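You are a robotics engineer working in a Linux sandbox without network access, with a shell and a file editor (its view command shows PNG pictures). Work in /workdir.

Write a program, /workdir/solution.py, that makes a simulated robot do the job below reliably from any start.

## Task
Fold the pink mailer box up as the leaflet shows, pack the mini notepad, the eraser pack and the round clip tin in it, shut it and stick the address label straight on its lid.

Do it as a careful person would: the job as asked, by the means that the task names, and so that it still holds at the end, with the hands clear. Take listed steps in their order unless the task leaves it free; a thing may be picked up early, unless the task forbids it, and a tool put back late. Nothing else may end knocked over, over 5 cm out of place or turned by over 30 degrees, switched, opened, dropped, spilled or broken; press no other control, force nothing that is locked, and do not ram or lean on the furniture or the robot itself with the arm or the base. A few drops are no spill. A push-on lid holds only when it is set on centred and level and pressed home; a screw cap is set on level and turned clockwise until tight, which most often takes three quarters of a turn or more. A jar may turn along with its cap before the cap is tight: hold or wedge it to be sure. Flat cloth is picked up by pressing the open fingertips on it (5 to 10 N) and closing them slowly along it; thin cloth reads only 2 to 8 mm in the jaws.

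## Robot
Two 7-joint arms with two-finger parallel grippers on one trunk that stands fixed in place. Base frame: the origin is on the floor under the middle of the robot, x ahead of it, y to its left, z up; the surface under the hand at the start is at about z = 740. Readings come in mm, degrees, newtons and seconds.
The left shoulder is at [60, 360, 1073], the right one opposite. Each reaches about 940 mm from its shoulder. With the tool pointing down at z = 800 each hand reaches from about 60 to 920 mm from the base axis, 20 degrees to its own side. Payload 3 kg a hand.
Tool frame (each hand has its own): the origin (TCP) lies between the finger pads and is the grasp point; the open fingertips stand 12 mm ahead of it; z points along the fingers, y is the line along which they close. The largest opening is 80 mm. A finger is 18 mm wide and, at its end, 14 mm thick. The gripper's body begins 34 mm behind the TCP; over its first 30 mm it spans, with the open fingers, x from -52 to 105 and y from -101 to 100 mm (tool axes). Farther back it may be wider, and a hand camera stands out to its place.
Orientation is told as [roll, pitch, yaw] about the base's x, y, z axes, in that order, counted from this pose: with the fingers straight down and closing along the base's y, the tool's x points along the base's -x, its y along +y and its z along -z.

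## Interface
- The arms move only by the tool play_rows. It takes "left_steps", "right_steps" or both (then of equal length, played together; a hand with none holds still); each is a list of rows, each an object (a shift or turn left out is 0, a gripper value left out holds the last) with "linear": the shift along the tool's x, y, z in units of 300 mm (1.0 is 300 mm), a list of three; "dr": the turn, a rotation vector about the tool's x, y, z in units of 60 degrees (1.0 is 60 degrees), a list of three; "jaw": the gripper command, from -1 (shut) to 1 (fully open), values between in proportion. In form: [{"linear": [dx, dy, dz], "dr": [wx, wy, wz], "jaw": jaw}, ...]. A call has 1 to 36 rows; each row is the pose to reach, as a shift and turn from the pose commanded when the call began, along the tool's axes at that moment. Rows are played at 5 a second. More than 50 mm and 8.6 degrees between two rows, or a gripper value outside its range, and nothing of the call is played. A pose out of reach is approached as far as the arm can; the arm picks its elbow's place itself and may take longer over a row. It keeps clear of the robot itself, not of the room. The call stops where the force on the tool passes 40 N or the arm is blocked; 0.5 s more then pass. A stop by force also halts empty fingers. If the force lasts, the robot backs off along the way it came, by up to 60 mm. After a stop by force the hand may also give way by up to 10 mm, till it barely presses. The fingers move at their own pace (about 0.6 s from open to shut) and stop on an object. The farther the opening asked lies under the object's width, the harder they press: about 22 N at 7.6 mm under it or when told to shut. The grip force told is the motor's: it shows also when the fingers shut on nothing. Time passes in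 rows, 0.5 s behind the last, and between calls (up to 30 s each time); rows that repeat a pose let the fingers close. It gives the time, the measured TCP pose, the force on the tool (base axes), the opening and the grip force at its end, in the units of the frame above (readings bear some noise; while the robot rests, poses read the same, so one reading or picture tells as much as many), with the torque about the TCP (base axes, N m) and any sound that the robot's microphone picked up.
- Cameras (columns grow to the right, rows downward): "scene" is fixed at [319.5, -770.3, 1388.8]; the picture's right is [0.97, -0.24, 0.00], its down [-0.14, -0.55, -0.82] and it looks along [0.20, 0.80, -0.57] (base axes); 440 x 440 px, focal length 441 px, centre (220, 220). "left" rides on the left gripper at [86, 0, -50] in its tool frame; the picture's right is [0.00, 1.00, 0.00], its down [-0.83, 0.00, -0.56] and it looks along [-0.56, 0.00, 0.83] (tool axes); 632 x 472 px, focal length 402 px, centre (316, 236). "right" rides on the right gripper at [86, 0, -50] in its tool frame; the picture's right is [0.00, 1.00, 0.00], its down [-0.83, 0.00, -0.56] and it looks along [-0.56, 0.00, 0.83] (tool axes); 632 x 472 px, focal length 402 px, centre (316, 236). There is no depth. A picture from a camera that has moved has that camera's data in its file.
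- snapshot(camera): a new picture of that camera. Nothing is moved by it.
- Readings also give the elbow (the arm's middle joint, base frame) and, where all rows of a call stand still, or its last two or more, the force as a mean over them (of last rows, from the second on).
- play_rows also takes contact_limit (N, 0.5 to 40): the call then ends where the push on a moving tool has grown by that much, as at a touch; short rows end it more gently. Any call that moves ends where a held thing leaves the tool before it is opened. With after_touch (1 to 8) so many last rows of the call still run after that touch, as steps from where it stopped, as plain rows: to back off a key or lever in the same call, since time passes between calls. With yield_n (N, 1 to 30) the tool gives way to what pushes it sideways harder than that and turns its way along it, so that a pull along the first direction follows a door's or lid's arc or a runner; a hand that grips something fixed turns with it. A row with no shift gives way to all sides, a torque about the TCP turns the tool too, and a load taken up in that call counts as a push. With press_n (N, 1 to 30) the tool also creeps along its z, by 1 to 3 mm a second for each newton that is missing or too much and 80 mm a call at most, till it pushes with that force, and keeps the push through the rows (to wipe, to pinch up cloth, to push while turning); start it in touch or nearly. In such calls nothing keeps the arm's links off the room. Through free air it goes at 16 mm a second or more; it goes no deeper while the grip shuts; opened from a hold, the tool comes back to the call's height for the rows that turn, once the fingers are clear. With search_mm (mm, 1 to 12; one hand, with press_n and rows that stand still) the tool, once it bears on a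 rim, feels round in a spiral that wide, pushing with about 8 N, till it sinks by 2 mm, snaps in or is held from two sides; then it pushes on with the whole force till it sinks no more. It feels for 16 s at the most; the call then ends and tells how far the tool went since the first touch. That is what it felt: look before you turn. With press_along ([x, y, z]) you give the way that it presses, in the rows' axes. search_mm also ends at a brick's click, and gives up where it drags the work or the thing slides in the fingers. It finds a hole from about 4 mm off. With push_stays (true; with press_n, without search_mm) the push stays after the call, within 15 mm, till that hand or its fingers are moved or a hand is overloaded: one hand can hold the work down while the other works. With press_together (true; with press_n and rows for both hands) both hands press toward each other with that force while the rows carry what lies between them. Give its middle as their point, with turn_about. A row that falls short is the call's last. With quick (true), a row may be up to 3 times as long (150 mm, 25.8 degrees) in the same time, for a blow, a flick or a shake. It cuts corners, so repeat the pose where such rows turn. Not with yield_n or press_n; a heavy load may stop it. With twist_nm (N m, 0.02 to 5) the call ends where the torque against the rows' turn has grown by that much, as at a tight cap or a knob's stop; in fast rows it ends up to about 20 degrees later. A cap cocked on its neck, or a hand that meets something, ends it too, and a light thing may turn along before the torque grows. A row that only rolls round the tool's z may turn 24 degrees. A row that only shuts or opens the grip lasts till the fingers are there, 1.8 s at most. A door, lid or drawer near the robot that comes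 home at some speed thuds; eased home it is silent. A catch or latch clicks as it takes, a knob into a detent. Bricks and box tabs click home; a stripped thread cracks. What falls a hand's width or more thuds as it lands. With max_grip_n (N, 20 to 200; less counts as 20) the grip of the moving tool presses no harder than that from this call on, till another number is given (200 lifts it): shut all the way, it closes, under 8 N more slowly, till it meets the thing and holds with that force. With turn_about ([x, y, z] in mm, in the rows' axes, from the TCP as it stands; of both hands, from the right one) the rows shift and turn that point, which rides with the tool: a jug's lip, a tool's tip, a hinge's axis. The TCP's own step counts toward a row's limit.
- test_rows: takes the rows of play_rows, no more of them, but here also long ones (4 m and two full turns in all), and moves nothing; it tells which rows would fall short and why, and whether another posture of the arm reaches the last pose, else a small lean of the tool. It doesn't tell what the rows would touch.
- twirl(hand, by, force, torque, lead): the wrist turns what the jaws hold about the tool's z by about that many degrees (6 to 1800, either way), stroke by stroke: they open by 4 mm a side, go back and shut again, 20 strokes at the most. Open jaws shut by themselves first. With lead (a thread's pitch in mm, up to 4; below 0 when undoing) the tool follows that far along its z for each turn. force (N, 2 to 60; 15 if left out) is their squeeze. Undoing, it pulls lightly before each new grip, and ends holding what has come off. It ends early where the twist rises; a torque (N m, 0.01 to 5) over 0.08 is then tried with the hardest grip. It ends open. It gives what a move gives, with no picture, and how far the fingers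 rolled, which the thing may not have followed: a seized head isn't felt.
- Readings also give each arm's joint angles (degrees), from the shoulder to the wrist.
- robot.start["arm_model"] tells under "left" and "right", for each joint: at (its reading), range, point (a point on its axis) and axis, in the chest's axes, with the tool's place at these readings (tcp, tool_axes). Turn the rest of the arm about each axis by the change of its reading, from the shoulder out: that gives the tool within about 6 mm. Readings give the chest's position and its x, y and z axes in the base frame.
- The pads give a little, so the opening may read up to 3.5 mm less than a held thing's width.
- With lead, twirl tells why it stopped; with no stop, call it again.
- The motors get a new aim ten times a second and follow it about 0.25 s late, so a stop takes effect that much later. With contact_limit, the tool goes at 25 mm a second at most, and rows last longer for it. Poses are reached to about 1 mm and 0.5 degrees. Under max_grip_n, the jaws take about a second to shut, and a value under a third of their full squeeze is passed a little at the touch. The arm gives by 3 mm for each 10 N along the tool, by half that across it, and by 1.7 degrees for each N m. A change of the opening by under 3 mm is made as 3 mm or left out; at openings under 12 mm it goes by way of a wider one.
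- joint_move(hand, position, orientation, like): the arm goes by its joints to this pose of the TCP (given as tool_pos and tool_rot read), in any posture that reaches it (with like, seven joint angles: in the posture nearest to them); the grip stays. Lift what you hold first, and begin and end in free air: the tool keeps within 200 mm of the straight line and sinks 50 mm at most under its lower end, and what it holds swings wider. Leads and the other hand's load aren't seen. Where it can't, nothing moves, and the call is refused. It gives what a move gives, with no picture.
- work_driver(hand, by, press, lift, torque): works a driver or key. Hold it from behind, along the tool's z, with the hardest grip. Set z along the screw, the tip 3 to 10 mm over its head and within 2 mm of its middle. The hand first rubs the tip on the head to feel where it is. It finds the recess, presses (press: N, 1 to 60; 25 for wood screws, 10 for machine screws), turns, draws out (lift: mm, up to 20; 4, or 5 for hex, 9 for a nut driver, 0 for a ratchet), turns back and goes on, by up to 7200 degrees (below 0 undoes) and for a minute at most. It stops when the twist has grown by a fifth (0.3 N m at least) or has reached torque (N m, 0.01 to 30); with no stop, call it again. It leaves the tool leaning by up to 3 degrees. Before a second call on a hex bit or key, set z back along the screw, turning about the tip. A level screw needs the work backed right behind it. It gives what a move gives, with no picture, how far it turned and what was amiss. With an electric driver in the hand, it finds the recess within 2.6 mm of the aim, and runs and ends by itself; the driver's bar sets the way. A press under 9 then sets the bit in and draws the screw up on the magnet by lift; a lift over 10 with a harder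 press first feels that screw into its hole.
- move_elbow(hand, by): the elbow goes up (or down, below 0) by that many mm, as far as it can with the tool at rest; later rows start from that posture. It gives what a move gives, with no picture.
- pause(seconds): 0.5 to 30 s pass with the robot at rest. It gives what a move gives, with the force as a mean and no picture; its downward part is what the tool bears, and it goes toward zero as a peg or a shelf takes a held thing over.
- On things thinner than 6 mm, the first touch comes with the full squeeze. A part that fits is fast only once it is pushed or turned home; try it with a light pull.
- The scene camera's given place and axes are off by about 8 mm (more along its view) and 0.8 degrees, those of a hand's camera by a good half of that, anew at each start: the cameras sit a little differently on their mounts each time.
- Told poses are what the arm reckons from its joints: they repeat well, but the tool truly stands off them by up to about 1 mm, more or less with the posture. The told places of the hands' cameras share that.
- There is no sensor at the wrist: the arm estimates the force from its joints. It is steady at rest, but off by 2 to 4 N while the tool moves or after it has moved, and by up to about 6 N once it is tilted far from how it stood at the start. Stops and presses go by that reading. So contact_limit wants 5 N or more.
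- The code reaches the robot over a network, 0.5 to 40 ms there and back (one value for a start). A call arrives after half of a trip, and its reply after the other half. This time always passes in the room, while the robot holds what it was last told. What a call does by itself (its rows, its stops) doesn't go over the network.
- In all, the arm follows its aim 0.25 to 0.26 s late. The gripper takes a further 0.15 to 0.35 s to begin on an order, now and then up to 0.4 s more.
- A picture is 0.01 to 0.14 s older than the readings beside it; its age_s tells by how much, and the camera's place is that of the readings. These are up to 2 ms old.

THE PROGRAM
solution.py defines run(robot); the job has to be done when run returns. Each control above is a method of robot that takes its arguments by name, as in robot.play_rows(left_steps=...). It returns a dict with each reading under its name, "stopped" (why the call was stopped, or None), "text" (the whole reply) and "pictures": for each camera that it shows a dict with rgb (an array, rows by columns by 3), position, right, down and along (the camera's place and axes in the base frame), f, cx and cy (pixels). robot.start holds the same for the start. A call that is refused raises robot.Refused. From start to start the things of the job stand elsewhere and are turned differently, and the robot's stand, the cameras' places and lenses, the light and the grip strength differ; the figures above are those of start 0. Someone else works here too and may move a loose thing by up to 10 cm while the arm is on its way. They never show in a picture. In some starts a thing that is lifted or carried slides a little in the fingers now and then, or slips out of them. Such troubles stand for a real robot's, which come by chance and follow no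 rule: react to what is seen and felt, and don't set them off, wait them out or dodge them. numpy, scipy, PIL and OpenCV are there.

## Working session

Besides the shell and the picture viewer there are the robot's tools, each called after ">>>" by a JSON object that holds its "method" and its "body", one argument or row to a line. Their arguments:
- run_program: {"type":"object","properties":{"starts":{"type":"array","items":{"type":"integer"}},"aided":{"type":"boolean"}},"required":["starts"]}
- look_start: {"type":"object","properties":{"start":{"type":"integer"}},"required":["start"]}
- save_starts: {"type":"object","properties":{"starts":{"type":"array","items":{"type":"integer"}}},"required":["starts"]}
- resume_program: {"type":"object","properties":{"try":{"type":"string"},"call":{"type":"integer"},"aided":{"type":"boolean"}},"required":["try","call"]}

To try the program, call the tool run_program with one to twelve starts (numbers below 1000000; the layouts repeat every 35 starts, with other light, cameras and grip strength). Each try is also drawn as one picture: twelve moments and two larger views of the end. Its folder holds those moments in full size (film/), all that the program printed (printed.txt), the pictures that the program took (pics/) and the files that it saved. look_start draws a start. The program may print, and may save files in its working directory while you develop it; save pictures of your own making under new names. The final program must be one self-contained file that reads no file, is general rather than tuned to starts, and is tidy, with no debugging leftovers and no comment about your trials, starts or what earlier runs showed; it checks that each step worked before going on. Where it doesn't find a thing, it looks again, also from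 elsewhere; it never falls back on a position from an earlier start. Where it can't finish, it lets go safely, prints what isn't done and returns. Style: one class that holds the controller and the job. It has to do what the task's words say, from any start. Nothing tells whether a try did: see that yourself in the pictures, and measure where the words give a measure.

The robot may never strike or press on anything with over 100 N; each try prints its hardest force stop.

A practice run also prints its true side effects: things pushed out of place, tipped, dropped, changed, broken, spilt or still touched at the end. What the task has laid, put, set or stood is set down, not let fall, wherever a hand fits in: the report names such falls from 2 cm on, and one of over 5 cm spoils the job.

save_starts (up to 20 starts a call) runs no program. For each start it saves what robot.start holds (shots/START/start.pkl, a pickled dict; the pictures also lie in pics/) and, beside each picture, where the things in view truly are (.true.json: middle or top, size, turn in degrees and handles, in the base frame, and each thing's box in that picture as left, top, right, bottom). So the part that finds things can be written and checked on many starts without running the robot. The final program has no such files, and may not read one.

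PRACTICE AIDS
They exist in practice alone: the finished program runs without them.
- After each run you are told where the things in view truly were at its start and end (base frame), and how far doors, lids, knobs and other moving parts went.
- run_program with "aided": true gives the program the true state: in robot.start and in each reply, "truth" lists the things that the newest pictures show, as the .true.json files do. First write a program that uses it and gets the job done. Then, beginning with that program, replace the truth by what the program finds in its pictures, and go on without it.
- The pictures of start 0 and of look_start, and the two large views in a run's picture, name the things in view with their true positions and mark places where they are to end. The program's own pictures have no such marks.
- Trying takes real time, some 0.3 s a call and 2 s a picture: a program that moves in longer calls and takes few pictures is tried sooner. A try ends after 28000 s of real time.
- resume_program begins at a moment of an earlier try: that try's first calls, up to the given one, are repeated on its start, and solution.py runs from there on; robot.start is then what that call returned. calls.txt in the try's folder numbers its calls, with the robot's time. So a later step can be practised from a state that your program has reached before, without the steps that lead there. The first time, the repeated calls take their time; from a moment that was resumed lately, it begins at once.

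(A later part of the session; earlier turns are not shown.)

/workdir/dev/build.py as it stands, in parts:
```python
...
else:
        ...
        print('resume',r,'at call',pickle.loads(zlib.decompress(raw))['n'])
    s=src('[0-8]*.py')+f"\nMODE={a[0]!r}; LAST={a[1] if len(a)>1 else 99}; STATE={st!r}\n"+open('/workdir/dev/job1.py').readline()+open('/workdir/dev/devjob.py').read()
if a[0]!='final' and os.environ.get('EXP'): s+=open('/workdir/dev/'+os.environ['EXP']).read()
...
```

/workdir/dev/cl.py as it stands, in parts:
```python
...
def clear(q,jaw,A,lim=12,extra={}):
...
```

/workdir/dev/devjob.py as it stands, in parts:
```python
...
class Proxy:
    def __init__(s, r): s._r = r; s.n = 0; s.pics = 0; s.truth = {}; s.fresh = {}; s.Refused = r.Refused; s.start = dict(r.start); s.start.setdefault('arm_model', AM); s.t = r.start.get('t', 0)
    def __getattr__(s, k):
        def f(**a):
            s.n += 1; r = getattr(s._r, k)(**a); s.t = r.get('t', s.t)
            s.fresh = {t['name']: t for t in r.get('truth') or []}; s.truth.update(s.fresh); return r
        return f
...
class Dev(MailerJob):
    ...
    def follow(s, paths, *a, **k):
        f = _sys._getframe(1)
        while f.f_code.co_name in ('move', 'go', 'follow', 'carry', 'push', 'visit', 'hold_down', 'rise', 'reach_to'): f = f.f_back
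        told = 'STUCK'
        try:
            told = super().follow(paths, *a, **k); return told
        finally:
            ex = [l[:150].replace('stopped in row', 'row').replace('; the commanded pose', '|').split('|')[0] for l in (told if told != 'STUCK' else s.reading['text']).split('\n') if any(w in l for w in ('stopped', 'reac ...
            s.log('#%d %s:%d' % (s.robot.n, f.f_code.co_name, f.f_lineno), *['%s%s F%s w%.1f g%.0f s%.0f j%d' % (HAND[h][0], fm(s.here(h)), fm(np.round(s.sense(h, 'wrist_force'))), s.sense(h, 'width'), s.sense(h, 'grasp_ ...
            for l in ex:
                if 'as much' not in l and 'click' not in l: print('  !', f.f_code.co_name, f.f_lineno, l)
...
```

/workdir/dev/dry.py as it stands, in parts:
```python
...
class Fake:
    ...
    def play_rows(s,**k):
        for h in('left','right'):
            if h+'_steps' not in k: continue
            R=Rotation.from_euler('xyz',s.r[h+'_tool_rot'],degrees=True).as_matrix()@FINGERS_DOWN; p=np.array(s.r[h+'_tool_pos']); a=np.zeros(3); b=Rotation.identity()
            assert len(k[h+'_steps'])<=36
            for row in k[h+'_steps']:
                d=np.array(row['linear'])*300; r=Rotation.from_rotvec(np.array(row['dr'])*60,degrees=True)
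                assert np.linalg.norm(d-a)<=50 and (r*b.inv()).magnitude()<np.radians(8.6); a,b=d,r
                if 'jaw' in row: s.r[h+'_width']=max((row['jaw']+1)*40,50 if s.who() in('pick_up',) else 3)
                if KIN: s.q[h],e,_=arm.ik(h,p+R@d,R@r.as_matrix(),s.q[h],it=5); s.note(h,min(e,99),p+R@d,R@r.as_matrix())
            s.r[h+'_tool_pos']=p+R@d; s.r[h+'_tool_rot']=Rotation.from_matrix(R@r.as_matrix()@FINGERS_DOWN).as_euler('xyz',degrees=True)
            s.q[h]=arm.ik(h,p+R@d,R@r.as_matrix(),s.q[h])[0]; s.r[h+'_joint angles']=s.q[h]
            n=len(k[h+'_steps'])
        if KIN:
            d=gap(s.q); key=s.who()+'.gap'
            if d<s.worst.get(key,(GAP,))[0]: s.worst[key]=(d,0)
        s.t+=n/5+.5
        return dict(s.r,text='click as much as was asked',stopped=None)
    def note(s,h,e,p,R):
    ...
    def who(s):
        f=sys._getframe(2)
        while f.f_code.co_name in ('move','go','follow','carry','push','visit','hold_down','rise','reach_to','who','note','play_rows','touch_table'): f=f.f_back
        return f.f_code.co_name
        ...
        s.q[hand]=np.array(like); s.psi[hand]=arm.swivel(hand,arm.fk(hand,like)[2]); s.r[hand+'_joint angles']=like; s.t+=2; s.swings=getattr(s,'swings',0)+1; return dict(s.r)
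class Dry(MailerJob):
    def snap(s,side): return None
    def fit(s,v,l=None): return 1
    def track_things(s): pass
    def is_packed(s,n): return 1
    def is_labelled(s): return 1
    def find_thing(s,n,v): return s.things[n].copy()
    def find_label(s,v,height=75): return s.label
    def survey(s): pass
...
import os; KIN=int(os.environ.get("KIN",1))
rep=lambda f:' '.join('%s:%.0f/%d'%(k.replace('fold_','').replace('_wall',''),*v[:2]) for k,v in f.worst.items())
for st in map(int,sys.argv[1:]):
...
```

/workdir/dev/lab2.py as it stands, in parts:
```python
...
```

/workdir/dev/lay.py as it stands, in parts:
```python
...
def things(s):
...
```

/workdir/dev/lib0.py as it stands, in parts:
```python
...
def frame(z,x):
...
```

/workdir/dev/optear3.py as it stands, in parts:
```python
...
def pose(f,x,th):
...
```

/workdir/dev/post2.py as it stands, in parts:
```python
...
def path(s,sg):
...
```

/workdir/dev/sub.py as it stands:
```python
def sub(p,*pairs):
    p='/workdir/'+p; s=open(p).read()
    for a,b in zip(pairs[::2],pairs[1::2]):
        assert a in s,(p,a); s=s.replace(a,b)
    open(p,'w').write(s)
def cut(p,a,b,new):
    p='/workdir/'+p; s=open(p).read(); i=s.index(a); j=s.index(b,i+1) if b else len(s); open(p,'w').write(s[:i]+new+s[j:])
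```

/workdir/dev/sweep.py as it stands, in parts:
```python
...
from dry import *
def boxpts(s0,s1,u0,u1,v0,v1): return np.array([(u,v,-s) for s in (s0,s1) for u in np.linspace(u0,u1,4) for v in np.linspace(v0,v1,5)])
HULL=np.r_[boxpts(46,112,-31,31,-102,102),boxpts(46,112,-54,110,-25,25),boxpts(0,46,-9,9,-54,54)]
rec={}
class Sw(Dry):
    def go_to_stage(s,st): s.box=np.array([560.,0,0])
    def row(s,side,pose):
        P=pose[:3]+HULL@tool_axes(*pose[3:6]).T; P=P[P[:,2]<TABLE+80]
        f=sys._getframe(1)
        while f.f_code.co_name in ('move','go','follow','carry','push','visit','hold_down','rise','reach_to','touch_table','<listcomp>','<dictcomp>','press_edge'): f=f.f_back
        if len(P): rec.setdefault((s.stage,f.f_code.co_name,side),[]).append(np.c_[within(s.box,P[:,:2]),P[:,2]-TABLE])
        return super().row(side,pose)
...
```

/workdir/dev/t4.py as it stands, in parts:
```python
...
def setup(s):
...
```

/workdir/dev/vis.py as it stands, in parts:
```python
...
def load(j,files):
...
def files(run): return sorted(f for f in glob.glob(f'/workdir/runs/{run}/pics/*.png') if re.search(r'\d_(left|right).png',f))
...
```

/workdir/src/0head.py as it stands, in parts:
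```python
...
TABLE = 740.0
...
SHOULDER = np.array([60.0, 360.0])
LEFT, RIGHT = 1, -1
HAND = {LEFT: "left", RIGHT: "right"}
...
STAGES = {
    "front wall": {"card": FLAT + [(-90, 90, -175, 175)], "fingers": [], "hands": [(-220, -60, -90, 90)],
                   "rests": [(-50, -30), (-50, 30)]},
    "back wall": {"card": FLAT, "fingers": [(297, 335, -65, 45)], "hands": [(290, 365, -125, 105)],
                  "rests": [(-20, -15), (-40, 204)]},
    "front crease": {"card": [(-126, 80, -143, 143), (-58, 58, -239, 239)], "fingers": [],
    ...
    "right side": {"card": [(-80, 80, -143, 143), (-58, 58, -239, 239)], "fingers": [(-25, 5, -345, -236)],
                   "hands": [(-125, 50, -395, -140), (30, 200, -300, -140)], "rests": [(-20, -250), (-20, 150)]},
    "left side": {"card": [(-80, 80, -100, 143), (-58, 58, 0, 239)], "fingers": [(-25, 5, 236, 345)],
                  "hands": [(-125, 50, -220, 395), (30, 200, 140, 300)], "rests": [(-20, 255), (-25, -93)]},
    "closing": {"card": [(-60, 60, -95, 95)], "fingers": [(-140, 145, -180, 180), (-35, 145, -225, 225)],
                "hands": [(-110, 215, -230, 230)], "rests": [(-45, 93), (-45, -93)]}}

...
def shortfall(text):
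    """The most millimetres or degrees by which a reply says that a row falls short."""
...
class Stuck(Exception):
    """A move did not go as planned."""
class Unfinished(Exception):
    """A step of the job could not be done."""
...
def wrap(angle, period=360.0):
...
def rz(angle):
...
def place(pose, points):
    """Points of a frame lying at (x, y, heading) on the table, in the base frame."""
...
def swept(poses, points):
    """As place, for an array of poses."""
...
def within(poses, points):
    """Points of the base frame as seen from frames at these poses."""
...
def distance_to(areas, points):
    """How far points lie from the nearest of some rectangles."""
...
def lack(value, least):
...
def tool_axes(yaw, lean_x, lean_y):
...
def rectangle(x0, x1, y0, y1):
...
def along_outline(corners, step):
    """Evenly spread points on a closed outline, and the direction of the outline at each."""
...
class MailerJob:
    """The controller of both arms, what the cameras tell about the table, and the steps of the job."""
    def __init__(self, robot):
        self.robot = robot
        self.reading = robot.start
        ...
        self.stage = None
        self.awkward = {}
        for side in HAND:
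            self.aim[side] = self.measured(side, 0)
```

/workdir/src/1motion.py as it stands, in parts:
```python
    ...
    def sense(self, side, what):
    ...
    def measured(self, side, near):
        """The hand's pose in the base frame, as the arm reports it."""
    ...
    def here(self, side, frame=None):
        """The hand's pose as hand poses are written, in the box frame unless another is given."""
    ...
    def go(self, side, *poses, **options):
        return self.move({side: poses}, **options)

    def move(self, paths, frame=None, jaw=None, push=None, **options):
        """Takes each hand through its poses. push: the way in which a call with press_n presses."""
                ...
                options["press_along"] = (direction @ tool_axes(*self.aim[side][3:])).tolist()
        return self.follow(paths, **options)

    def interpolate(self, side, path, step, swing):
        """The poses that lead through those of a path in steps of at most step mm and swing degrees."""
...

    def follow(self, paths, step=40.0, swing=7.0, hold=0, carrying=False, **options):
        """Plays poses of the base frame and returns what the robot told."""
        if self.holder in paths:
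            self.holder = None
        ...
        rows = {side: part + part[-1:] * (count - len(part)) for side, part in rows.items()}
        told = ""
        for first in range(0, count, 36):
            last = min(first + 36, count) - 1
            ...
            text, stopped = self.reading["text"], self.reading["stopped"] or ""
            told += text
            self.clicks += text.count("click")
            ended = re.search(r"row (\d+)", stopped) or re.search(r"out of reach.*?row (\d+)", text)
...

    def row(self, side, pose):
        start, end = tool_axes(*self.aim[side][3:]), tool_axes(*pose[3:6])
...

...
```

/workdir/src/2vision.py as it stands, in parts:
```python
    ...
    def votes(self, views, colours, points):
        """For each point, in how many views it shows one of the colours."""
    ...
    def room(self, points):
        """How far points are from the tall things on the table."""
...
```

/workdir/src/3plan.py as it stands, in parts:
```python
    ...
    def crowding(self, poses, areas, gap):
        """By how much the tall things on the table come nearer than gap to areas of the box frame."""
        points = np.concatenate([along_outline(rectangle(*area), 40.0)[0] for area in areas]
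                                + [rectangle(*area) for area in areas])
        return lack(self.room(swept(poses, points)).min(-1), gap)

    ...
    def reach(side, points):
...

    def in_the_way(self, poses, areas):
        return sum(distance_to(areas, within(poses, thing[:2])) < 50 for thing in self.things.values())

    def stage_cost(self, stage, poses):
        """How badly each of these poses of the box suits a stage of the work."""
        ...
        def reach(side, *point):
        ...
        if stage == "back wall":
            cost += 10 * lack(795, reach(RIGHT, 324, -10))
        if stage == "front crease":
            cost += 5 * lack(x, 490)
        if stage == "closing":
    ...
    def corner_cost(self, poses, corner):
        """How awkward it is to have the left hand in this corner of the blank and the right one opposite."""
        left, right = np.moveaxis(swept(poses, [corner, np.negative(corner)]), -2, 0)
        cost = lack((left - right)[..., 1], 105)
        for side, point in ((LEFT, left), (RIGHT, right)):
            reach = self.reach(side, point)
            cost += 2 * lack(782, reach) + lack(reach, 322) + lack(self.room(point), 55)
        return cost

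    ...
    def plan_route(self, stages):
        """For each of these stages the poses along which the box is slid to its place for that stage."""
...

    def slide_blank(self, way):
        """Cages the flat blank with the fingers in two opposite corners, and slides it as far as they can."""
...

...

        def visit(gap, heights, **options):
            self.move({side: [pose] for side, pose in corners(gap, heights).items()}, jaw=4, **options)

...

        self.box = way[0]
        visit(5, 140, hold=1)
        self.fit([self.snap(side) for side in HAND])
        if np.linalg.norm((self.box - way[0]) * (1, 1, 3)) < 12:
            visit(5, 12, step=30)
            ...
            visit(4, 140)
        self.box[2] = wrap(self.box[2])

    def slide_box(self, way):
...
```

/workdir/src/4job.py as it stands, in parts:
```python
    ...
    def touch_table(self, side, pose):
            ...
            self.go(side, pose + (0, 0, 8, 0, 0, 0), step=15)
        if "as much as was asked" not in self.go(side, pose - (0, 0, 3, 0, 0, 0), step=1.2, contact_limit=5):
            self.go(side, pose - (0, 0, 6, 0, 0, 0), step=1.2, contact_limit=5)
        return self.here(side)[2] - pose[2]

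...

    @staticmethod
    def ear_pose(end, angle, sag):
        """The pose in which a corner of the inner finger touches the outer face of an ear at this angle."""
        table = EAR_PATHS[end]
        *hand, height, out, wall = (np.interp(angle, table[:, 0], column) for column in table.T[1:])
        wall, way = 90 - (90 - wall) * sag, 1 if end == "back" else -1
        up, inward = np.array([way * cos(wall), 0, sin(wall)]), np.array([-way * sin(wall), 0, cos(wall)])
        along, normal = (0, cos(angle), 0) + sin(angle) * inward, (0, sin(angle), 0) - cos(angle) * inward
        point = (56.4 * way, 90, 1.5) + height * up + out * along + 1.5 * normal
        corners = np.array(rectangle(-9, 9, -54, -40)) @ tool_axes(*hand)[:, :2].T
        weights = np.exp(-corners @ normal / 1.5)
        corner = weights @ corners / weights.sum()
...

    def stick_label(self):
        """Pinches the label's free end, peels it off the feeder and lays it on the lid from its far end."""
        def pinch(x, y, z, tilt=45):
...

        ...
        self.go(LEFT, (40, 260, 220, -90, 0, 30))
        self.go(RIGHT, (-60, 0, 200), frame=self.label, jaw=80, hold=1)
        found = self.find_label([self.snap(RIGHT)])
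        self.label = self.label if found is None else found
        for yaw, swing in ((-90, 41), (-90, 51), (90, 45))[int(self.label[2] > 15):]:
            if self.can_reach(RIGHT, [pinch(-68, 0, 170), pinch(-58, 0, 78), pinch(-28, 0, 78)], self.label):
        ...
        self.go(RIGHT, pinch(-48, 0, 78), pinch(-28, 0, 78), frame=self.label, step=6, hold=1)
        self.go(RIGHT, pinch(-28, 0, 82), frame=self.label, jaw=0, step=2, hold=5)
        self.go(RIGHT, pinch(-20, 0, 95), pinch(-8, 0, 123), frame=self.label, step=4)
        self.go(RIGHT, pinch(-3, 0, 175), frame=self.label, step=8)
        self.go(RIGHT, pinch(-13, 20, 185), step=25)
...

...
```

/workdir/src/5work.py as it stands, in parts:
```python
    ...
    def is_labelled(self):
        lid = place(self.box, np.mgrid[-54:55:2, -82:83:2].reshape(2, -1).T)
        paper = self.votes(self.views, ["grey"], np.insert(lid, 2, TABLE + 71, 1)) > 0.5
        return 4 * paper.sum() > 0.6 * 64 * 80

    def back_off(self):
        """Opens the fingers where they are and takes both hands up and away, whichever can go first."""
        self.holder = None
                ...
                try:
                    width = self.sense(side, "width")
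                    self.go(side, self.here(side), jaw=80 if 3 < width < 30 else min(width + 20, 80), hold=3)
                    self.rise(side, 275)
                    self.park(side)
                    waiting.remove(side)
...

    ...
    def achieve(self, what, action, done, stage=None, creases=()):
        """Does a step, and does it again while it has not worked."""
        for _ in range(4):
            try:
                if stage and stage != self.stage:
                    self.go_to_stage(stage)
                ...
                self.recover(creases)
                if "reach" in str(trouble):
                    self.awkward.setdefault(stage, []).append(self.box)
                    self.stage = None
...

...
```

```bash
cd /workdir && python - <<'E'
import sys; sys.path.insert(0,'dev')
from sub import sub,cut
sub('src/0head.py','''                   "hands": [(-125, 50, -395, -140), (30, 200, -300, -140)], "rests": [(-20, -250), (-20, 150)]},
''','''                   "hands": [(-45, 25, -395, -330), (-122, 50, -335, -280), (-138, 210, -290, -220),
                             (-213, 248, -225, -140)], "rests": [(-20, -250), (-20, 150)]},
''','"hands": [(-110, 215, -230, 230)]','"hands": [(-122, 215, -235, 235)]')
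sub('src/3plan.py','''    def in_the_way(self''','''    @staticmethod
    def arm_gap(left, right):
        """How far, seen from above, the nearer of two hands at these points is from the other arm."""
        gaps = []
        for side, own, other in ((LEFT, left, right), (RIGHT, right, left)):
            arm, offset = own - SHOULDER * (1, side), other - SHOULDER * (1, side)
            across = arm[..., 1] * offset[..., 0] - arm[..., 0] * offset[..., 1]
            gaps.append(side * across / np.linalg.norm(arm, axis=-1))
        return np.maximum(*gaps)

    def in_the_way(self''','''            cost += 10 * lack(795, reach(RIGHT, 324, -10))
''','''            cost += 10 * lack(795, reach(RIGHT, 324, -10))
            cost += 10 * lack(self.arm_gap(*np.moveaxis(swept(poses, [(-15, 30), (315, -10)]), -2, 0)), 145)
''','''        cost = lack((left - right)[..., 1], 105)
''','''        cost = 1.5 * lack(self.arm_gap(left, right), 205)
''','''            cost += 2 * lack(782, reach) + lack(reach, 322) + lack(self.room(point), 55)
''','''            cost += 0.2 * lack(780, reach) + 2 * lack(812, reach) + lack(reach, 322) + lack(self.room(point), 85)
''')
cut('src/3plan.py','    def slide_blank(self','        def visit(gap','''    def plan_cage(self, way):
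        """The corner of the blank for the left hand, each hand's attitude, and how much of the way that allows."""
        def merit(cost):
            count = np.argmax(np.r_[cost, np.inf] > max(10, cost[:2].max() + 3))
            return cost[:count].max() + 10 * lack(10, cost[:count].max()) - 3 * count, count

        choices = []
        for x, y in rectangle(-1, 1, -1, 1):
            cost, yaws = self.corner_cost(way, (70 * x, 155 * y)) + 5 * (x * y * (way[-1, 2] - way[0, 2]) < -10), {}
            for side in HAND:
                options = []
                for yaw in range(-360, 361, 45):
                    hands = np.c_[swept(way, [(72 * x * side, 160 * y * side)])[:, 0], way[:, 2] + side * yaw]
                    own = side * hands[:, 2]
                    extra = self.crowding(hands, [(-31, 31, -102, 102), (-110, 54, -25, 25)], 15) \\
                        + lack(own, -160) + lack(80, own) + 0.01 * abs(own + 30)
                    options.append((merit(extra)[0] + yaw % 90 / 2, yaw, extra))
                _, yaws[side], extra = min(options, key=lambda option: option[0])
                cost = cost + extra
            choices.append((merit(cost), x, y, yaws))
        (_, count), x, y, yaws = min(choices, key=lambda choice: choice[0])
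        hands = {}
        for side in HAND:
            arms = within(way[:count], SHOULDER * (1, side)) * (1, side) - (72 * x * side, 160 * y)
            arm = max(arms, key=np.linalg.norm)
            hands[side] = yaws[side], *(arm * lack(775 / np.linalg.norm(arm), 1) / 4)
        return x, y, hands, count

    def slide_blank(self, way):
        """Cages the flat blank with the fingers in two opposite corners, and slides it as far as they can."""
        x, y, hands, count = self.plan_cage(way)

        def corners(gap, heights):
            poses = {}
            for (side, hand), height in zip(hands.items(), np.broadcast_to(heights, 2)):
                size = abs(rz(hand[0])[:2, :2]) @ (9, 16) + gap
                poses[side] = np.array((x * side * (58 + size[0]), y * (143.2 + size[1]), height, *hand))
            return poses

''')
cut('src/1motion.py','    def follow(self','    def row(self','''    def follow(self, paths, step=40.0, swing=7.0, hold=0, carrying=False, jolts=1, **options):
        """Plays poses of the base frame and returns what the robot told.

        A slow or pressing move is meant to be in touch, and goes on after so many jolts that stop it."""
        if self.holder in paths:
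            self.holder = None
        rows = {side: self.interpolate(side, path, step, swing) for side, path in paths.items()}
        count = max(map(len, rows.values())) + hold
        rows = {side: part + part[-1:] * (count - len(part)) for side, part in rows.items()}
        told = ""
        for first in range(0, count, 36):
            last = min(first + 36, count) - 1
            self.reading = self.robot.play_rows(**options, **{
                HAND[side] + "_steps": [self.row(side, pose) for pose in rows[side][first:last + 1]] for side in rows})
            text, stopped = self.reading["text"], self.reading["stopped"] or ""
            told += text
            self.clicks += text.count("click")
            ended = re.search(r"row (\\d+)", stopped) or re.search(r"out of reach.*?row (\\d+)", text)
            last = min(first + int(ended.group(1)) - 1, last) if ended else last
            for side in rows:
                end = rows[side][last][:6]
                now = self.measured(side, (self.aim[side][3] + end[3]) / 2)
                astray = np.linalg.norm((now - end)[:3]) > 2 and np.linalg.norm(self.sense(side, "wrist_force")) < 5
                lost = stopped or ended or "press_n" in options
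                self.aim[side] = now if lost or astray or end[2] > TABLE + 135 else end
            if "contact_limit" in options and "force" in stopped:
                break
            jolt = "passed its limit" in stopped and jolts > 0 and (step <= 6 or "press_n" in options)
            slid = "held thing left" in stopped and not carrying
            if stopped and not jolt and not slid or shortfall(text) > 8:
                raise Stuck(stopped or "a pose is out of reach")
            if stopped or ended and last + 1 < count:
                rest = {side: rows[side][min(last + (not jolt), count - 1):] for side in rows}
                step = step if jolt else min(step + 10, 45)
                return told + self.follow(rest, step, swing, hold * jolt, carrying, jolts - jolt, **options)
        return told

''')
sub('src/4job.py','''        if "as much as was asked" not in self.go(side, pose - (0, 0, 3, 0, 0, 0), step=1.2, contact_limit=5):
            self.go(side, pose - (0, 0, 6, 0, 0, 0), step=1.2, contact_limit=5)
''','''        for depth in (3, 6):
            self.go(side, pose - (0, 0, depth, 0, 0, 0), step=1.2, contact_limit=5)
            if self.reading["stopped"]:
                break
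''','''        self.go(RIGHT, pinch(-28, 0, 82), frame=self.label, jaw=0, step=2, hold=5)
        self.go(RIGHT, pinch(-20, 0, 95), pinch(-8, 0, 123), frame=self.label, step=4)
''','''        self.go(RIGHT, pinch(-28, 0, 83), frame=self.label, jaw=12, step=2, hold=3)
        self.go(RIGHT, pinch(-27.5, 0, 88), frame=self.label, jaw=0, step=2, hold=5)
        self.go(RIGHT, pinch(-20, 0, 98), pinch(-8, 0, 123), frame=self.label, step=4)
''')
sub('src/5work.py','''        lid = place(self.box, np.mgrid[-54:55:2, -82:83:2].reshape(2, -1).T)
        paper = self.votes(self.views, ["grey"], np.insert(lid, 2, TABLE + 71, 1)) > 0.5
''','''        lid = np.insert(place(self.box, np.mgrid[-54:55:2, -82:83:2].reshape(2, -1).T), 2, TABLE + 71, 1)
        paper = self.votes(self.views, ["grey"], lid) > self.votes(self.views, ["card"], lid) + 0.5
''','''                    width = self.sense(side, "width")
                    self.go(side, self.here(side), jaw=80 if 3 < width < 30 else min(width + 20, 80), hold=3)
''','''                    width = self.sense(side, "width")
                    if width > 6 or width > 1.5 and self.sense(side, "grasp_force") > 5:
                        self.go(side, self.here(side), jaw=80 if width < 30 else min(width + 20, 80), hold=3)
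''','"""Opens the fingers where they are and takes both hands up and away, whichever can go first."""','"""Opens the fingers if they are round something, and takes the hands away, whichever can go first."""')
sub('src/1motion.py','''        """Plays poses of the base frame and returns what the robot told.
''','''        """Plays poses of the base frame.
''','''        told = ""
''','','''            told += text
''','','''                return told + self.follow(rest, step, swing, hold * jolt, carrying, jolts - jolt, **options)
        return told
''','''                self.follow(rest, step, swing, hold * jolt, carrying, jolts - jolt, **options)
                break
''','''        return self.move({side: poses}, **options)''','''        self.move({side: poses}, **options)''','''        return self.follow(paths, **options)''','''        self.follow(paths, **options)''')
sub('dev/devjob.py','''        told = 'STUCK'
        try:
            told = super().follow(paths, *a, **k); return told
''','''        if f.f_code.co_name == 'zz': pass
        s.robot.told = []
        try: super().follow(paths, *a, **k)
''','''(told if told != 'STUCK' else s.reading['text']).split''',''''\\n'.join(s.robot.told).split''','''s.t = r.get('t', s.t)
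''','''s.t = r.get('t', s.t); s.told.append(r.get('text', ''))
''','s._r = r; s.n = 0;','s._r = r; s.told = []; s.n = 0;')
sub('dev/devjob.py','''        if f.f_code.co_name == 'zz': pass
        s.robot.told = []
''','''        if _sys._getframe(1).f_code.co_name == 'follow': return super().follow(paths, *a, **k)
        s.robot.told = []
''')
# dry run: collision with the feeder
sub('dev/dry.py','''class Dry(MailerJob):
''','''def boxpts(s0,s1,u0,u1,v0,v1): return np.array([(u,v,-s) for s in (s0,s1) for u in np.linspace(u0,u1,4) for v in np.linspace(v0,v1,5)])
HULL=np.r_[boxpts(46,112,-31,31,-102,102),boxpts(46,112,-54,110,-25,25),boxpts(0,46,-9,9,-54,54)]
class Dry(MailerJob):
    def row(s,side,pose):
        P=pose[:3]+HULL@tool_axes(*pose[3:6]).T; P=P[P[:,2]<TABLE+77]; who=s.robot.who()
        if len(P) and who not in('stick_label','can_reach'):
            d=distance_to([(-20,103,-59,59)],within(s.label,P[:,:2])).min(); r=s.room(P[:,:2]).min()
            if min(d,r+5)<s.robot.worst.get('HIT'+who,(6,))[0]: s.robot.worst['HIT'+who]=(min(d,r+5),d)
        return super().row(side,pose)
''',"""'note','play_rows','touch_table')""","""'note','play_rows','touch_table','row','<listcomp>','<dictcomp>')""","""return dict(s.r,text='click as much as was asked',stopped=None)""","""return dict(s.r,text='click',stopped='force' if 'contact_limit' in k else None)""")
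E
python dev/build.py vision 18; python dev/sweep.py | grep "^right side" | head -3;  KIN=1 timeout 550 python dev/dry.py 14 24 9 2>&1 | cut -c1-400
```

```text
right side hold_for 1 x-122..-122 y75..125 z50 d42;
right side fold_ear -1 x-139..-85 y-135..-63 z27 d59; x55..108 y-306..-296 z54 d15; x86..249 y-135..-45 z30 d95; x216..250 y-259..-232 z57 d21;
right side straighten_walls -1 x-109..-86 y-129..-18 z36 d29;
14 [632.8 -18.7 130. ] c623,5,130 c623,5,125 c623,5,95 c603,5,75 c593,5,55 c563,17,30 c523,29,10 c513,29,5 c473,17,-15 >503,29,0 park not [740. 210.] >563,173,-10 >543,29,0
  t=1118 shut_lid.gap:149/0
24 [541.8 -47.9 130.3] c532,-48,125 c502,-72,95 c482,-72,75 c452,-72,55 c402,-24,30 c392,-24,5 >502,-12,0 park era [640. 330.] >632,24,-10 >552,0,0
   ! stick_label right [ 342. -433.  192.] [ 58. -16.   6.] [ 42. -90. -72. 174. -85.  83. -22.]
   ! measure right [528. -33. 160.] [87. -2. 46.] [ -89.  -56.  121.  107. -164.  -33.  119.]
   ! pat_label right [ 530. -170.  264.] [55. -4. -8.] [-151.  -10.  164.  118. -162.  -33.  119.]
  t=1022 HITslide_blank:1/0 HITskimming:2/1 HITslide:5/5 HITear:-160/253 shut_lid.gap:149/0 stick_label.r:-99/6 measure.r:-99/6 pat_label.r:-99/3
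9 [621.7 -49.9  63.4] c562,-62,58 c512,-110,33 c502,-122,8 c492,-122,-7 park not [640. 290.] >562,-14,-2 park tin [480. 290.]
  t=938 raise_lid.gap:141/0 press_edge.gap:153/0 HITear:-10/3 shut_lid.gap:149/0
```

```bash
cd /workdir && python - <<'E'
import sys; sys.path.insert(0,'dev')
from sub import sub,cut
sub('src/0head.py','''                   "hands": [(-45, 25, -395, -330), (-122, 50, -335, -280), (-138, 210, -290, -220),
                             (-213, 248, -225, -140)], "rests": [(-20, -250), (-20, 150)]},
''','''                   "hands": [(-45, 25, -395, -330), (-122, 50, -335, -300), (-138, 110, -305, -220),
                             (100, 210, -285, -250), (-213, -120, -225, -140), (100, 250, -255, -45)],
                   "rests": [(-20, -250), (-20, 150)]},
''','(30, 200, 140, 300)]','(30, 250, 45, 280)]')
sub('src/3plan.py','(-110, 54, -25, 25)], 15)','(-110, 54, -25, 25)], 20)')
sub('dev/dry.py',"P=P[P[:,2]<TABLE+77]; who","P=P[(P[:,2]<TABLE+77)|(P[:,2]<TABLE+265)&(P[:,0]>800)&(P[:,1]>-300)]; who")
E
python dev/build.py vision 18; (KIN=0 python dev/dry.py $(seq 0 17) > /tmp/d1.txt 2>&1 & KIN=0 python dev/dry.py $(seq 18 34) > /tmp/d2.txt 2>&1; wait); cat /tmp/d1.txt /tmp/d2.txt | tr -d '\n' | sed -E 's/  t=/ t=/g; s/([0-9]+ \[)/\n\1/g' | sed -E 's/ c[-0-9,]+/c/g; s/ park (...) \[[^]]*\]/ P\1/g; s/\[[^]]*\]//' | cut -c1-200
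```

```text
0  Ptinc Pera >540,28,0 t=881 
1 cc >487,-48,-7 Pnot >537,0,8 >537,-48,-2 t=914 
2  Peracc >418,-7,2 >508,41,7 >528,-43,2 t=914 HITear:-25/
2753  Ptincc Pnot Pera >507,-37,14 >537,-61,-1 t=947 
4  Peracc Pnot Ptin >505,-3,7 >515,-27,2 t=962 HITslide:4/3 HITset_aside:-40/618 HITpack:-25/623 HITlocate:-25/623 HITpick_up:-40/
6265 cccccccc Pnot Pera >505,19,12 >555,-5,7 t=1053 
6  Perac >499,-108,-3 >549,-108,-3 t=868 HITear:-25/
07 c >494,20,2 Pnot >534,116,2 Pera t=911 HITear:-10/
18  Pnot Ptincc >619,116,-15 Pera >539,8,0 t=965 
9 cccc >602,10,-12 >562,-26,-7 Pnot t=938 
10  Pnot Pera Ptincc >539,35,-1 Pnot t=952 
11  Pnot Ptincc >492,-52,-8 >542,-4,-3 >552,-76,-3 t=952 
12 cc >497,-5,4 Ptin >517,43,14 >537,-53,-1 t=915 
13 c Pnot >547,-12,1 >527,-24,1 t=885 
14 cccccccccc >503,29,0 Pnot >563,173,-10 >543,29,0 t=1116 
15 cc >464,-52,1 >534,-76,-14 Pera Ptin >574,92,-9 t=997 
16  Pnot Ptincc >564,1,-2 >554,-83,3 t=923 
17 cc >495,-136,-8 Pera Ptin >545,80,-3 t=953 
18  Pera Ptincccccc >563,91,-11 >543,31,-1 t=1038 HITslide_blank:5/5 HITear:-10/
45619 cc Ptin >528,-75,6 >538,-75,1 t=896 
20  Pnot Ptincc Pera Ptin >547,59,4 Ptin t=980 
21 c >491,-7,0 Pnot >531,101,5 >521,-55,-10 t=946 
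22  Ptincc >496,-1,-15 Pera >566,131,-10 >536,-1,0 t=936 Traceback (most recent call last):  File "/workdir/dev/dry.py", line 65, in <module>    j0,V,sh=t4.setup(st); f=Fake(); j=Dry(f)            ~~~
```

```bash
cd /workdir && tail -5 /tmp/d2.txt; cat dev/lay.py | head -20; ls shots | tr '\n' ' '
```

```text
                                                                                   ~~^^^^^^^^^^^^^^^^^
  File "/workdir/dev/t4.py", line 10, in <lambda>
    T=things(s); tr=lambda n:np.r_[T[n]['centre'][:2],wrap(T[n]['yaw']+90)]
                                   ~^^^
KeyError: 'address label'
import json,glob,numpy as np
edge={0:337,1:450,2:307,3:360,4:313,5:393,6:383,7:377,8:393,9:397,10:393,11:337,12:353,13:337,14:397,15:290,16:400,17:313,18:350,19:427,20:357,21:367,22:387,23:383,24:283,25:0,26:390,27:380,28:383,29:327,30:403,31:443,32:470,33:437,34:337}
def things(s):
    T={}
    for f in glob.glob(f'/workdir/shots/{s}/pics/*.true.json'):
        for t in json.load(open(f))['things']: T[t['name']]=t
    return T
if __name__=='__main__':
  for s in range(35):
    T=things(s); b=T.get('pink mailer box')
    if not b: print(s,'?'); continue
    h=(b['yaw']+90+180)%360-180; c=np.array(b['centre'][:2]); R=np.array([[np.cos(np.radians(h)),np.sin(np.radians(h))],[-np.sin(np.radians(h)),np.cos(np.radians(h))]])
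    o=''
    for n in ('label feeder','mini notepad','eraser pack','round clip tin'):
        if n in T: o+=' %s(%4d,%4d)'%(n.split()[-1][:3],*(R@(np.array(T[n]['centre'][:2])-c)))
    print('%2d c(%3d,%4d) h%4d edge%3d tuck(%3d,%4d)'%(s,*c,h,edge[s],*(c+R.T@[297,0])),o)
0 1 10 11 12 13 14 15 16 17 18 19 2 20 21 22 23 24 25 26 27 28 29 3 30 31 32 33 34 4 5 6 7 8 9 
```

```bash
cd /workdir && python - <<'E'
import sys; sys.path.insert(0,'dev')
from sub import sub,cut
sub('dev/dry.py',"s.robot.worst['HIT'+who]=(min(d,r+5),d)","s.robot.worst['HIT'+who]=(min(d,r+5),d,within(s.box,P[s.room(P[:,:2]).argmin(),:2]).round(),(P[s.room(P[:,:2]).argmin()]-(0,0,740)).round())",
"*v[:2]) for k,v","*v[:2])+''.join(map(str,v[2:])).replace('.','') for k,v","    j0,V,sh=t4.setup(st); f=Fake(); j=Dry(f)","    try: j0,V,sh=t4.setup(st)\n    except KeyError: continue\n    f=Fake(); j=Dry(f)")
E
(KIN=0 python dev/dry.py 2 4 6 7 18 24 25 26 27 > /tmp/d1.txt 2>&1 & KIN=0 python dev/dry.py $(seq 28 34) > /tmp/d2.txt 2>&1; wait); cat > dev/ds.sh <<'E'
cat /tmp/d1.txt /tmp/d2.txt | awk '/^  t=/{print p $0; next}{p=$0}' | sed -E 's/ c[-0-9,]+/c/g; s/ park (...) \[[^]]*\]/ P\1/g; s/\[[^]]*\]//; s/  +/ /g' | cut -c1-260
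E
sh dev/ds.sh
```

```text
2 Peracc >418,-7,2 >508,41,7 >528,-43,2 t=914 HITear:-25/275[ 278 -162][804 -86 155]
4 Peracc Pnot Ptin >505,-3,7 >515,-27,2 t=962 HITslide:4/3[ -40 -236][ 471 -362 44] HITset_aside:-40/618[416 182][805 154 186] HITpack:-25/623[317 178][827 160 186] HITlocate:-25/623[317 178][827 160 186] HITpick_up:-40/626[306 175][816 156 182
6 Perac >499,-108,-3 >549,-108,-3 t=868 HITear:-25/0[ 68 -305][ 601 -416 55]
7 c >494,20,2 Pnot >534,116,2 Pera t=911 HITear:-10/1[ 134 -291][ 678 -170 58]
18 Pera Ptincccccc >563,91,-11 >543,31,-1 t=1038 HITslide_blank:5/5[-180 -167][ 595 -240 44] HITear:-10/456[276 162][821 189 157]
24 cccccc >492,-12,0 Ptin >512,84,0 >522,-12,0 t=1028 
25 Pnot Peracc >495,-22,-12 Ptin >535,38,13 >565,-70,8 t=960 HITpick_up:-10/566[192 374][704 327 71]
26 Pnotcc >542,29,-8 >552,-79,-3 t=885 
27 cc >521,-17,-1 Pera >601,67,-6 >581,-17,-1 t=946 
28 c >493,4,-3 Pnot >543,136,-3 >533,16,-3 t=908 
29 Pera Ptincccc >514,-68,1 >574,28,-9 >584,-56,1 t=1006 HITslide_blank:-10/0[-176 -106][ 541 -381 58] HITskimming:-10/0[-175 -105][ 541 -380 54] HITslide:3/3[-172 -101][ 540 -375 44] HITear:-10/466[276 162][858 109 157]
30 cc >458,2,-3 >538,-94,-3 Pnot >518,50,12 t=928 HITear:-175/0[ 177 -128][ 708 -231 72]
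31 Pnotc >528,-124,2 >508,-28,12 >538,-124,2 t=905 
32 c >491,-25,-10 Ptin >541,131,0 >521,95,0 t=911 
33 c >493,-13,-13 >573,23,-13 >533,-25,-13 t=869 
34 cc >522,-92,-14 Pera >572,-20,-14 >542,-56,1 t=906 
```

```bash
cd /workdir && python - <<'E'
import sys; sys.path.insert(0,'dev')
from sub import sub,cut
sub('src/3plan.py','''        points = np.concatenate([along_outline(rectangle(*area), 40.0)[0] for area in areas]
                                + [rectangle(*area) for area in areas])
''','''        corners = np.array([rectangle(*area) for area in areas])
        points = np.concatenate([*corners, corners.mean(1), *(along_outline(area, 40.0)[0] for area in corners)])
''')
sub('src/0head.py','''(-138, 110, -305, -220),
                             (100, 210, -285, -250)''','''(-138, 140, -303, -220),
                             (100, 210, -285, -250)''')
E
python dev/build.py vision 18; cat > dev/sb.py <<'E'
from vis import *
import t4,sys
for L in map(int,sys.argv[1:]):
    j,_,_=t4.setup(L); r=j.plan_route(list(STAGES)); print(L,'label',j.label.round(),'edge',j.edges)
    for st,w in list(r.items())[::-1]: print('  ',st,w[-1].round(),'cost %.0f crowd %.0f'%(j.stage_cost(st,w[-1:])[0],j.crowding(w[-1:],STAGES[st]['card']+STAGES[st]['hands'],12)[0]),end=';')
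    print()
E
python dev/sb.py 30 6 7
```

```text
30 label [ 665. -225.   -9.] edge [(0, 403), (-90, -400)]
   front wall [488. -10.   2.] cost 12 crowd 0;   back wall [458.   2.  -3.] cost 10 crowd 0;   front crease [498. -10.   2.] cost 4 crowd 0;   right side [538. 146.   2.] cost 113 crowd 1;   left side [548. 122.   2.] cost 82 crowd 0;   closing [518.  50.  12.] cost 80 crowd 0;
6 label [ 595. -470.  -21.] edge [(0, 383), (-90, -400)]
   front wall [ 469. -144.   -8.] cost 39 crowd 0;   back wall [ 509. -144.   -8.] cost 30 crowd 0;   front crease [539. -84.  -3.] cost 77 crowd 0;   right side [539. -84.  -3.] cost 97 crowd 0;   left side [ 539. -108.   -3.] cost 20 crowd 0;   closing [ 539. -108.   -3.] cost 80 crowd 0;
7 label [ 669. -231.  -29.] edge [(0, 377), (-90, -400)]
   front wall [464.  20.  -8.] cost 24 crowd 0;   back wall [464.  20.  -8.] cost 14 crowd 0;   front crease [494.  20.   2.] cost 5 crowd 0;   right side [534. 152.   2.] cost 105 crowd 0;   left side [554.   8.   7.] cost 15 crowd 0;   closing [524.  56.  12.] cost 81 crowd 0;
```

```bash
cd /workdir && cat dev/vis.py | head -40; cat dev/lab3.py | head -20; ls runs/088_start4/pics | tail -12 | tr '\n' ' '; tail -n 32 runs/088_start4/calls.txt | cut -c1-90 | grep -i snap
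```

```text
import sys,glob,json,re,cv2,numpy as np,pickle
sys.path.insert(0,'/workdir/dev'); np.set_printoptions(precision=1,suppress=True,linewidth=200)
from lay import things
src=''.join(open(f).read() for f in sorted(glob.glob('/workdir/src/[0-8]*.py')))
exec(compile(src,'src','exec'),globals())
class FakeRobot:
    start=pickle.load(open('/workdir/shots/0/start.pkl','rb'))
def pic(p):
    d=json.load(open(p[:-4]+'.json')); d['rgb']=cv2.imread(p)[:,:,::-1].copy(); return d
def load(j,files):
    V=[]
    for f in files:
        d=pic(f); v=j.view(d,f.split('_')[-1][:-4]); v['rgb']=d['rgb']; V.append(v)
    return V
def files(run): return sorted(f for f in glob.glob(f'/workdir/runs/{run}/pics/*.png') if re.search(r'\d_(left|right).png',f))
def truebox(s):
    t=things(s)['pink mailer box']; return np.array([*t['centre'][:2],wrap(t['yaw']+90)])
def draw(j,v,reach=4):
    im=v['rgb'][:,:,::-1].copy()
    for M,t,p in zip(*j.panel_frames(),PANELS.values()):
        c=np.c_[p[3],np.full(len(p[3]),1.5)]@M.T+t; cv2.polylines(im,[np.round(j.project(v,c)*8).astype('i4')],True,(255,255,0),1,cv2.LINE_AA,3)
    for q in j.match_outline(v,reach)[3]: cv2.circle(im,tuple(np.round(q).astype(int).tolist()),1,(0,255,255),-1)
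    return im
exec(open('dev/lab2.py').read().split('for y0,tl')[0])
K=L[o][-12:]; print(K.T.astype(int))
for y0,tl,sw in((-90,45,40),(-90,45,50),(-90,45,55),(-90,40,55),(-90,38,60)):
    hand = attitude(tool_axes(y0, -tl, 0) @ turn((0, 1, 0), sw), y0)
    for P in (((-60,0,110,*hand),(-58,0,81,*hand),(-28,0,78,*hand),(-8,0,123,*hand)),((-8,0,123,*hand),(-3,0,175,*hand))):
        A=run(RIGHT,[[ib(RIGHT,p,l) for p in P] for l in K],0)
        print('%4d%3d%4d'%(y0,tl,sw),' '.join('%3.0f/%d'%(m.min(),m.argmin()+1) for m in A))
601_right.json 601_right.png 604_right.json 604_right.png 622_left.json 622_left.png 623_right.json 623_right.png 640_left.json 640_left.png 641_right.json 641_right.png 571 1194.8 s snapshot
572 1194.9 s snapshot
588 1230.2 s snapshot
589 1230.4 s snapshot
```

```bash
cd /workdir && cat > dev/fl.py <<'E'
from vis import *
import zlib,os
for run in sorted(os.listdir('runs')):
    if run<sys.argv[1] or not os.path.exists(f'runs/{run}/states.pkl'): continue
    st=pickle.load(open(f'runs/{run}/states.pkl','rb'))
    if 18 not in st: continue
    j=MailerJob(FakeRobot); j.__dict__.update(pickle.loads(zlib.decompress(st[18])))
    F=[f for f in files(run) if 'right' in f[-10:]]
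    F=[f for f in F if np.linalg.norm(np.array(json.load(open(f[:-4]+'.json'))['position'])-np.r_[place(j.label,(-146,0)),1002])<15]
    T=things(int(run.split('start')[1])%35).get('address label'); t=np.r_[T['centre'][:2],wrap(T['yaw']+90)] if T else j.label
    print(run[4:],[None if r is None else (r-t).round(1).tolist() for v in load(j,F) for r in [j.find_label([v])]],(j.label-t).round(1),end='; ')
E
python dev/fl.py 079
```

```text
start0 [[1.5, 0.0, 0.0]] [ 1.8 -0.4  0.1]; start25 [[0.5, 1.1, -1.0]] [-1.1 -0.2 -1.4]; start5 [[-0.1, 2.0, 0.2], [0.8, 1.3, 0.2]] [-0.2  0.3  0.4]; start12 [[0.1, 0.0, 0.5]] [-1.8  0.2  0.1]; start18 [[-0.0, -0.7, -0.9]] [-1.5  0.2 -1. ]; start20 [[2.0, -0.8, 0.4]] [ 0.6 -1.2  0.4]; start3 [[2.2, 0.5, 0.8]] [1.9 0.  0.6]; start13 [[-0.2, 0.2, -0.1]] [-1.3  0.3 -0.2]; start2 [[1.7, 0.3, -0.2], None] [ 0.5  0.4 -0.1]; start29 [[1.4, 2.0, -0.0]] [1.  1.9 0.1]; start32 [[1.8, 0.4, 0.2]] [ 0.9 -0.3  0.1]; start4 [[0.2, -0.1, 0.1]] [-1.3  0.4  0.3]; start9 [[2.1, 0.9, 0.5]] [3.1 1.2 0.3]; 
```

```bash
cd /workdir && python - <<'E'
import sys; sys.path.insert(0,'dev')
from sub import sub,cut
sub('src/4job.py','''        self.go(RIGHT, (-60, 0, 200), frame=self.label, jaw=80, hold=1)
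        found = self.find_label([self.snap(RIGHT)])
        self.label = self.label if found is None else found
''','''        self.locate_label()
''','''    def stick_label(self):''','''    def locate_label(self):
        for pose in ((-60, 0, 200), (-30, 40, 240), (-30, -40, 170)):
            self.go(RIGHT, pose, frame=self.label, jaw=80, hold=1)
            found = self.find_label([self.snap(RIGHT)])
            if found is not None and np.linalg.norm((found - self.label)[:2]) < 120:
                self.label = found
                return
        raise Unfinished("the label is not to be seen on the feeder")

    def stick_label(self):''')
sub('src/5work.py','''        for _ in range(4):
            try:
                if stage and''','''        for attempt in range(5):
            try:
                if stage and''','''                if "reach" in str(trouble):
''','''                if attempt or "reach" in str(trouble):
''','''        """Does a step, and does it again while it has not worked."""''','''        """Does a step, and does it again while it has not worked, with the box elsewhere if its place is at fault."""''')
sub('src/3plan.py','''                        + lack(own, -160) + lack(80, own) + 0.01 * abs(own + 30)
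''','''                        + lack(own, -160) + lack(80, own) + 0.01 * abs(own + 30) \\
                        + 20 * self.failed_cages.count((x, y, side, yaw))
''','''        self.box = way[0]
        visit(5, 140, hold=1)
''','''        self.box = way[0]
        self.failed_cages += [(x, y, side, hand[0]) for side, hand in hands.items()]
        visit(5, 140, hold=1)
''','''        self.box[2] = wrap(self.box[2])
''','''        self.failed_cages.clear()
        self.box[2] = wrap(self.box[2])
''')
sub('src/0head.py','''        self.awkward = {}
''','''        self.awkward = {}
        self.failed_cages = []
''')
E
python dev/build.py vision 18 088_start13 18 088_start2 18
```

```text
resume 088_start13 at call 465
resume 088_start2 at call 478
```

>>> {"method": "resume_program", "body": {
  "try": "088_start13",
  "call": 465,
  "aided": true
}}

```text
start 13: the program ran to its end; ended at 1087 s after 41 calls; force stops 0; side effects: none; picture: runs/089_start13/film.png
truly, at the start (base frame, mm): pink mailer box middle [487.0, -73.0, 741.0], turned -109.0 degrees; mini notepad middle [689.0, 95.0, 748.0], turned -141.0 degrees; pink mailer box inside top [491.0, -74.0, 743.0], turned -109.0 degrees; eraser pack middle [711.0, 227.0, 748.0], turned 167.0 degrees; round clip tin middle [424.0, 213.0, 748.0], turned -21.0 degrees; address label middle [444.0, -475.0, 815.0], turned -110.0 degrees; pink mailer box left inner wall middle [552.0, 120.0, 741.0], turned to 0.0 degrees (shut 90.0, open 0.0); pink mailer box left wall top middle [540.0, 84.0, 741.0], turned to 0.0 degrees (shut 90.0, open 0.0); pink mailer box right inner wall middle [421.0, -265.0, 741.0], turned to 0.0 degrees (shut 90.0, open 0.0); pink mailer box right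 back ear middle [535.0, -211.0, 741.0], turned to 0.0 degrees (shut 90.0, open 0.0); pink mailer box right wall top middle [433.0, -230.0, 741.0], turned to 0.0 degrees (shut 90.0, open 0.0); pink mailer box right outer wall middle [446.0, -194.0, 741.0], turned to -0.0 degrees (shut 90.0, open 0.0); pink mailer box left outer wall middle [528.0, 48.0, 741.0], turned to -0.0 degrees (shut 90.0, open 0.0); label feeder middle [485.0, -490.0, 777.0], turned -110.0 degrees; pink mailer box right lid wing middle [623.0, -233.0, 741.0], turned to 0.0 degrees (shut 90.0, open 0.0); pink mailer box left front ear middle [439.0, 65.0, 741.0], turned to -0.0 degrees (shut 90.0, open 0.0)
truly, at the end (base frame, mm): address label middle [533.0, -32.0, 810.0], turned -88.0 degrees; pink mailer box left wall top middle [524.0, 78.0, 811.0], turned to 86.9 degrees (shut 90.0, open 0.0); pink mailer box right wall top middle [528.0, -102.0, 811.0], turned to 90.0 degrees (shut 90.0, open 0.0); pink mailer box left lid wing middle [526.0, 66.0, 783.0], turned to 99.0 degrees (shut 90.0, open 0.0); pink mailer box left outer wall middle [524.0, 81.0, 776.0], turned to 89.6 degrees (shut 90.0, open 0.0); pink mailer box right outer wall middle [528.0, -106.0, 776.0], turned to 89.6 degrees (shut 90.0, open 0.0); pink mailer box right lid wing middle [530.0, -88.0, 783.0], turned to 103.0 degrees (shut 90.0, open 0.0); pink mailer box left inner wall middle [524.0, 74.0, 777.0], turned to 92.5 degrees (shut 90.0, open 0.0); pink mailer box right inner wall middle [528.0, -98.0, 777.0], turned to 89.4 degrees (shut 90.0, open 0.0); pink mailer box lid middle [527.0, -12.0, 808.0], turned to 91.5 degrees (shut 90.0, open 0.0); pink mailer box front wall middle [469.0, -13.0, 776.0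], turned to 89.4 degrees (shut 90.0, open 0.0); pink mailer box tuck flap middle [472.0, -13.0, 775.0], turned to 88.1 degrees (shut 90.0, open 0.0); pink mailer box back wall middle [582.0, -11.0, 776.0], turned to 90.9 degrees (shut 90.0, open 0.0); label feeder middle [485.0, -490.0, 777.0], turned -110.0 degrees
truly, parts that move: pink mailer box left inner wall turns from 90 (shut) to 0 (open) degrees: 0 at the start, -0.2 to 140.5 on the way, 92.5 at the end; pink mailer box left wall top turns from 90 (shut) to 0 (open) degrees: 0 at the start, -0.6 to 90.4 on the way, 86.9 at the end; pink mailer box right inner wall turns from 90 (shut) to 0 (open) degrees: 0 at the start, 0 to 140.8 on the way, 89.4 at the end; pink mailer box right back ear turns from 90 (shut) to 0 (open) degrees: 0 at the start, -43.9 to 153.9 on the way, 89.5 at the end; pink mailer box right wall top turns from 90 (shut) to 0 (open) degrees: 0 at the start, -0.1 to 91.3 on the way, 90 at the end; pink mailer box right outer wall turns from 90 (shut) to 0 (open) degrees: -0 at the start, -0 to 90.4 on the way, 89.6 at the end; pink mailer box left outer wall turns from 90 (shut) to 0 (open) degrees: -0 at the start, -0.1 to 90.4 on the way, 89.6 at the end; pink mailer box right lid wing turns from 90 (shut) to 0 (open) degrees: 0 at the start, 0 to 172 on the way, 103 at the end
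end t=1086 step 18
```

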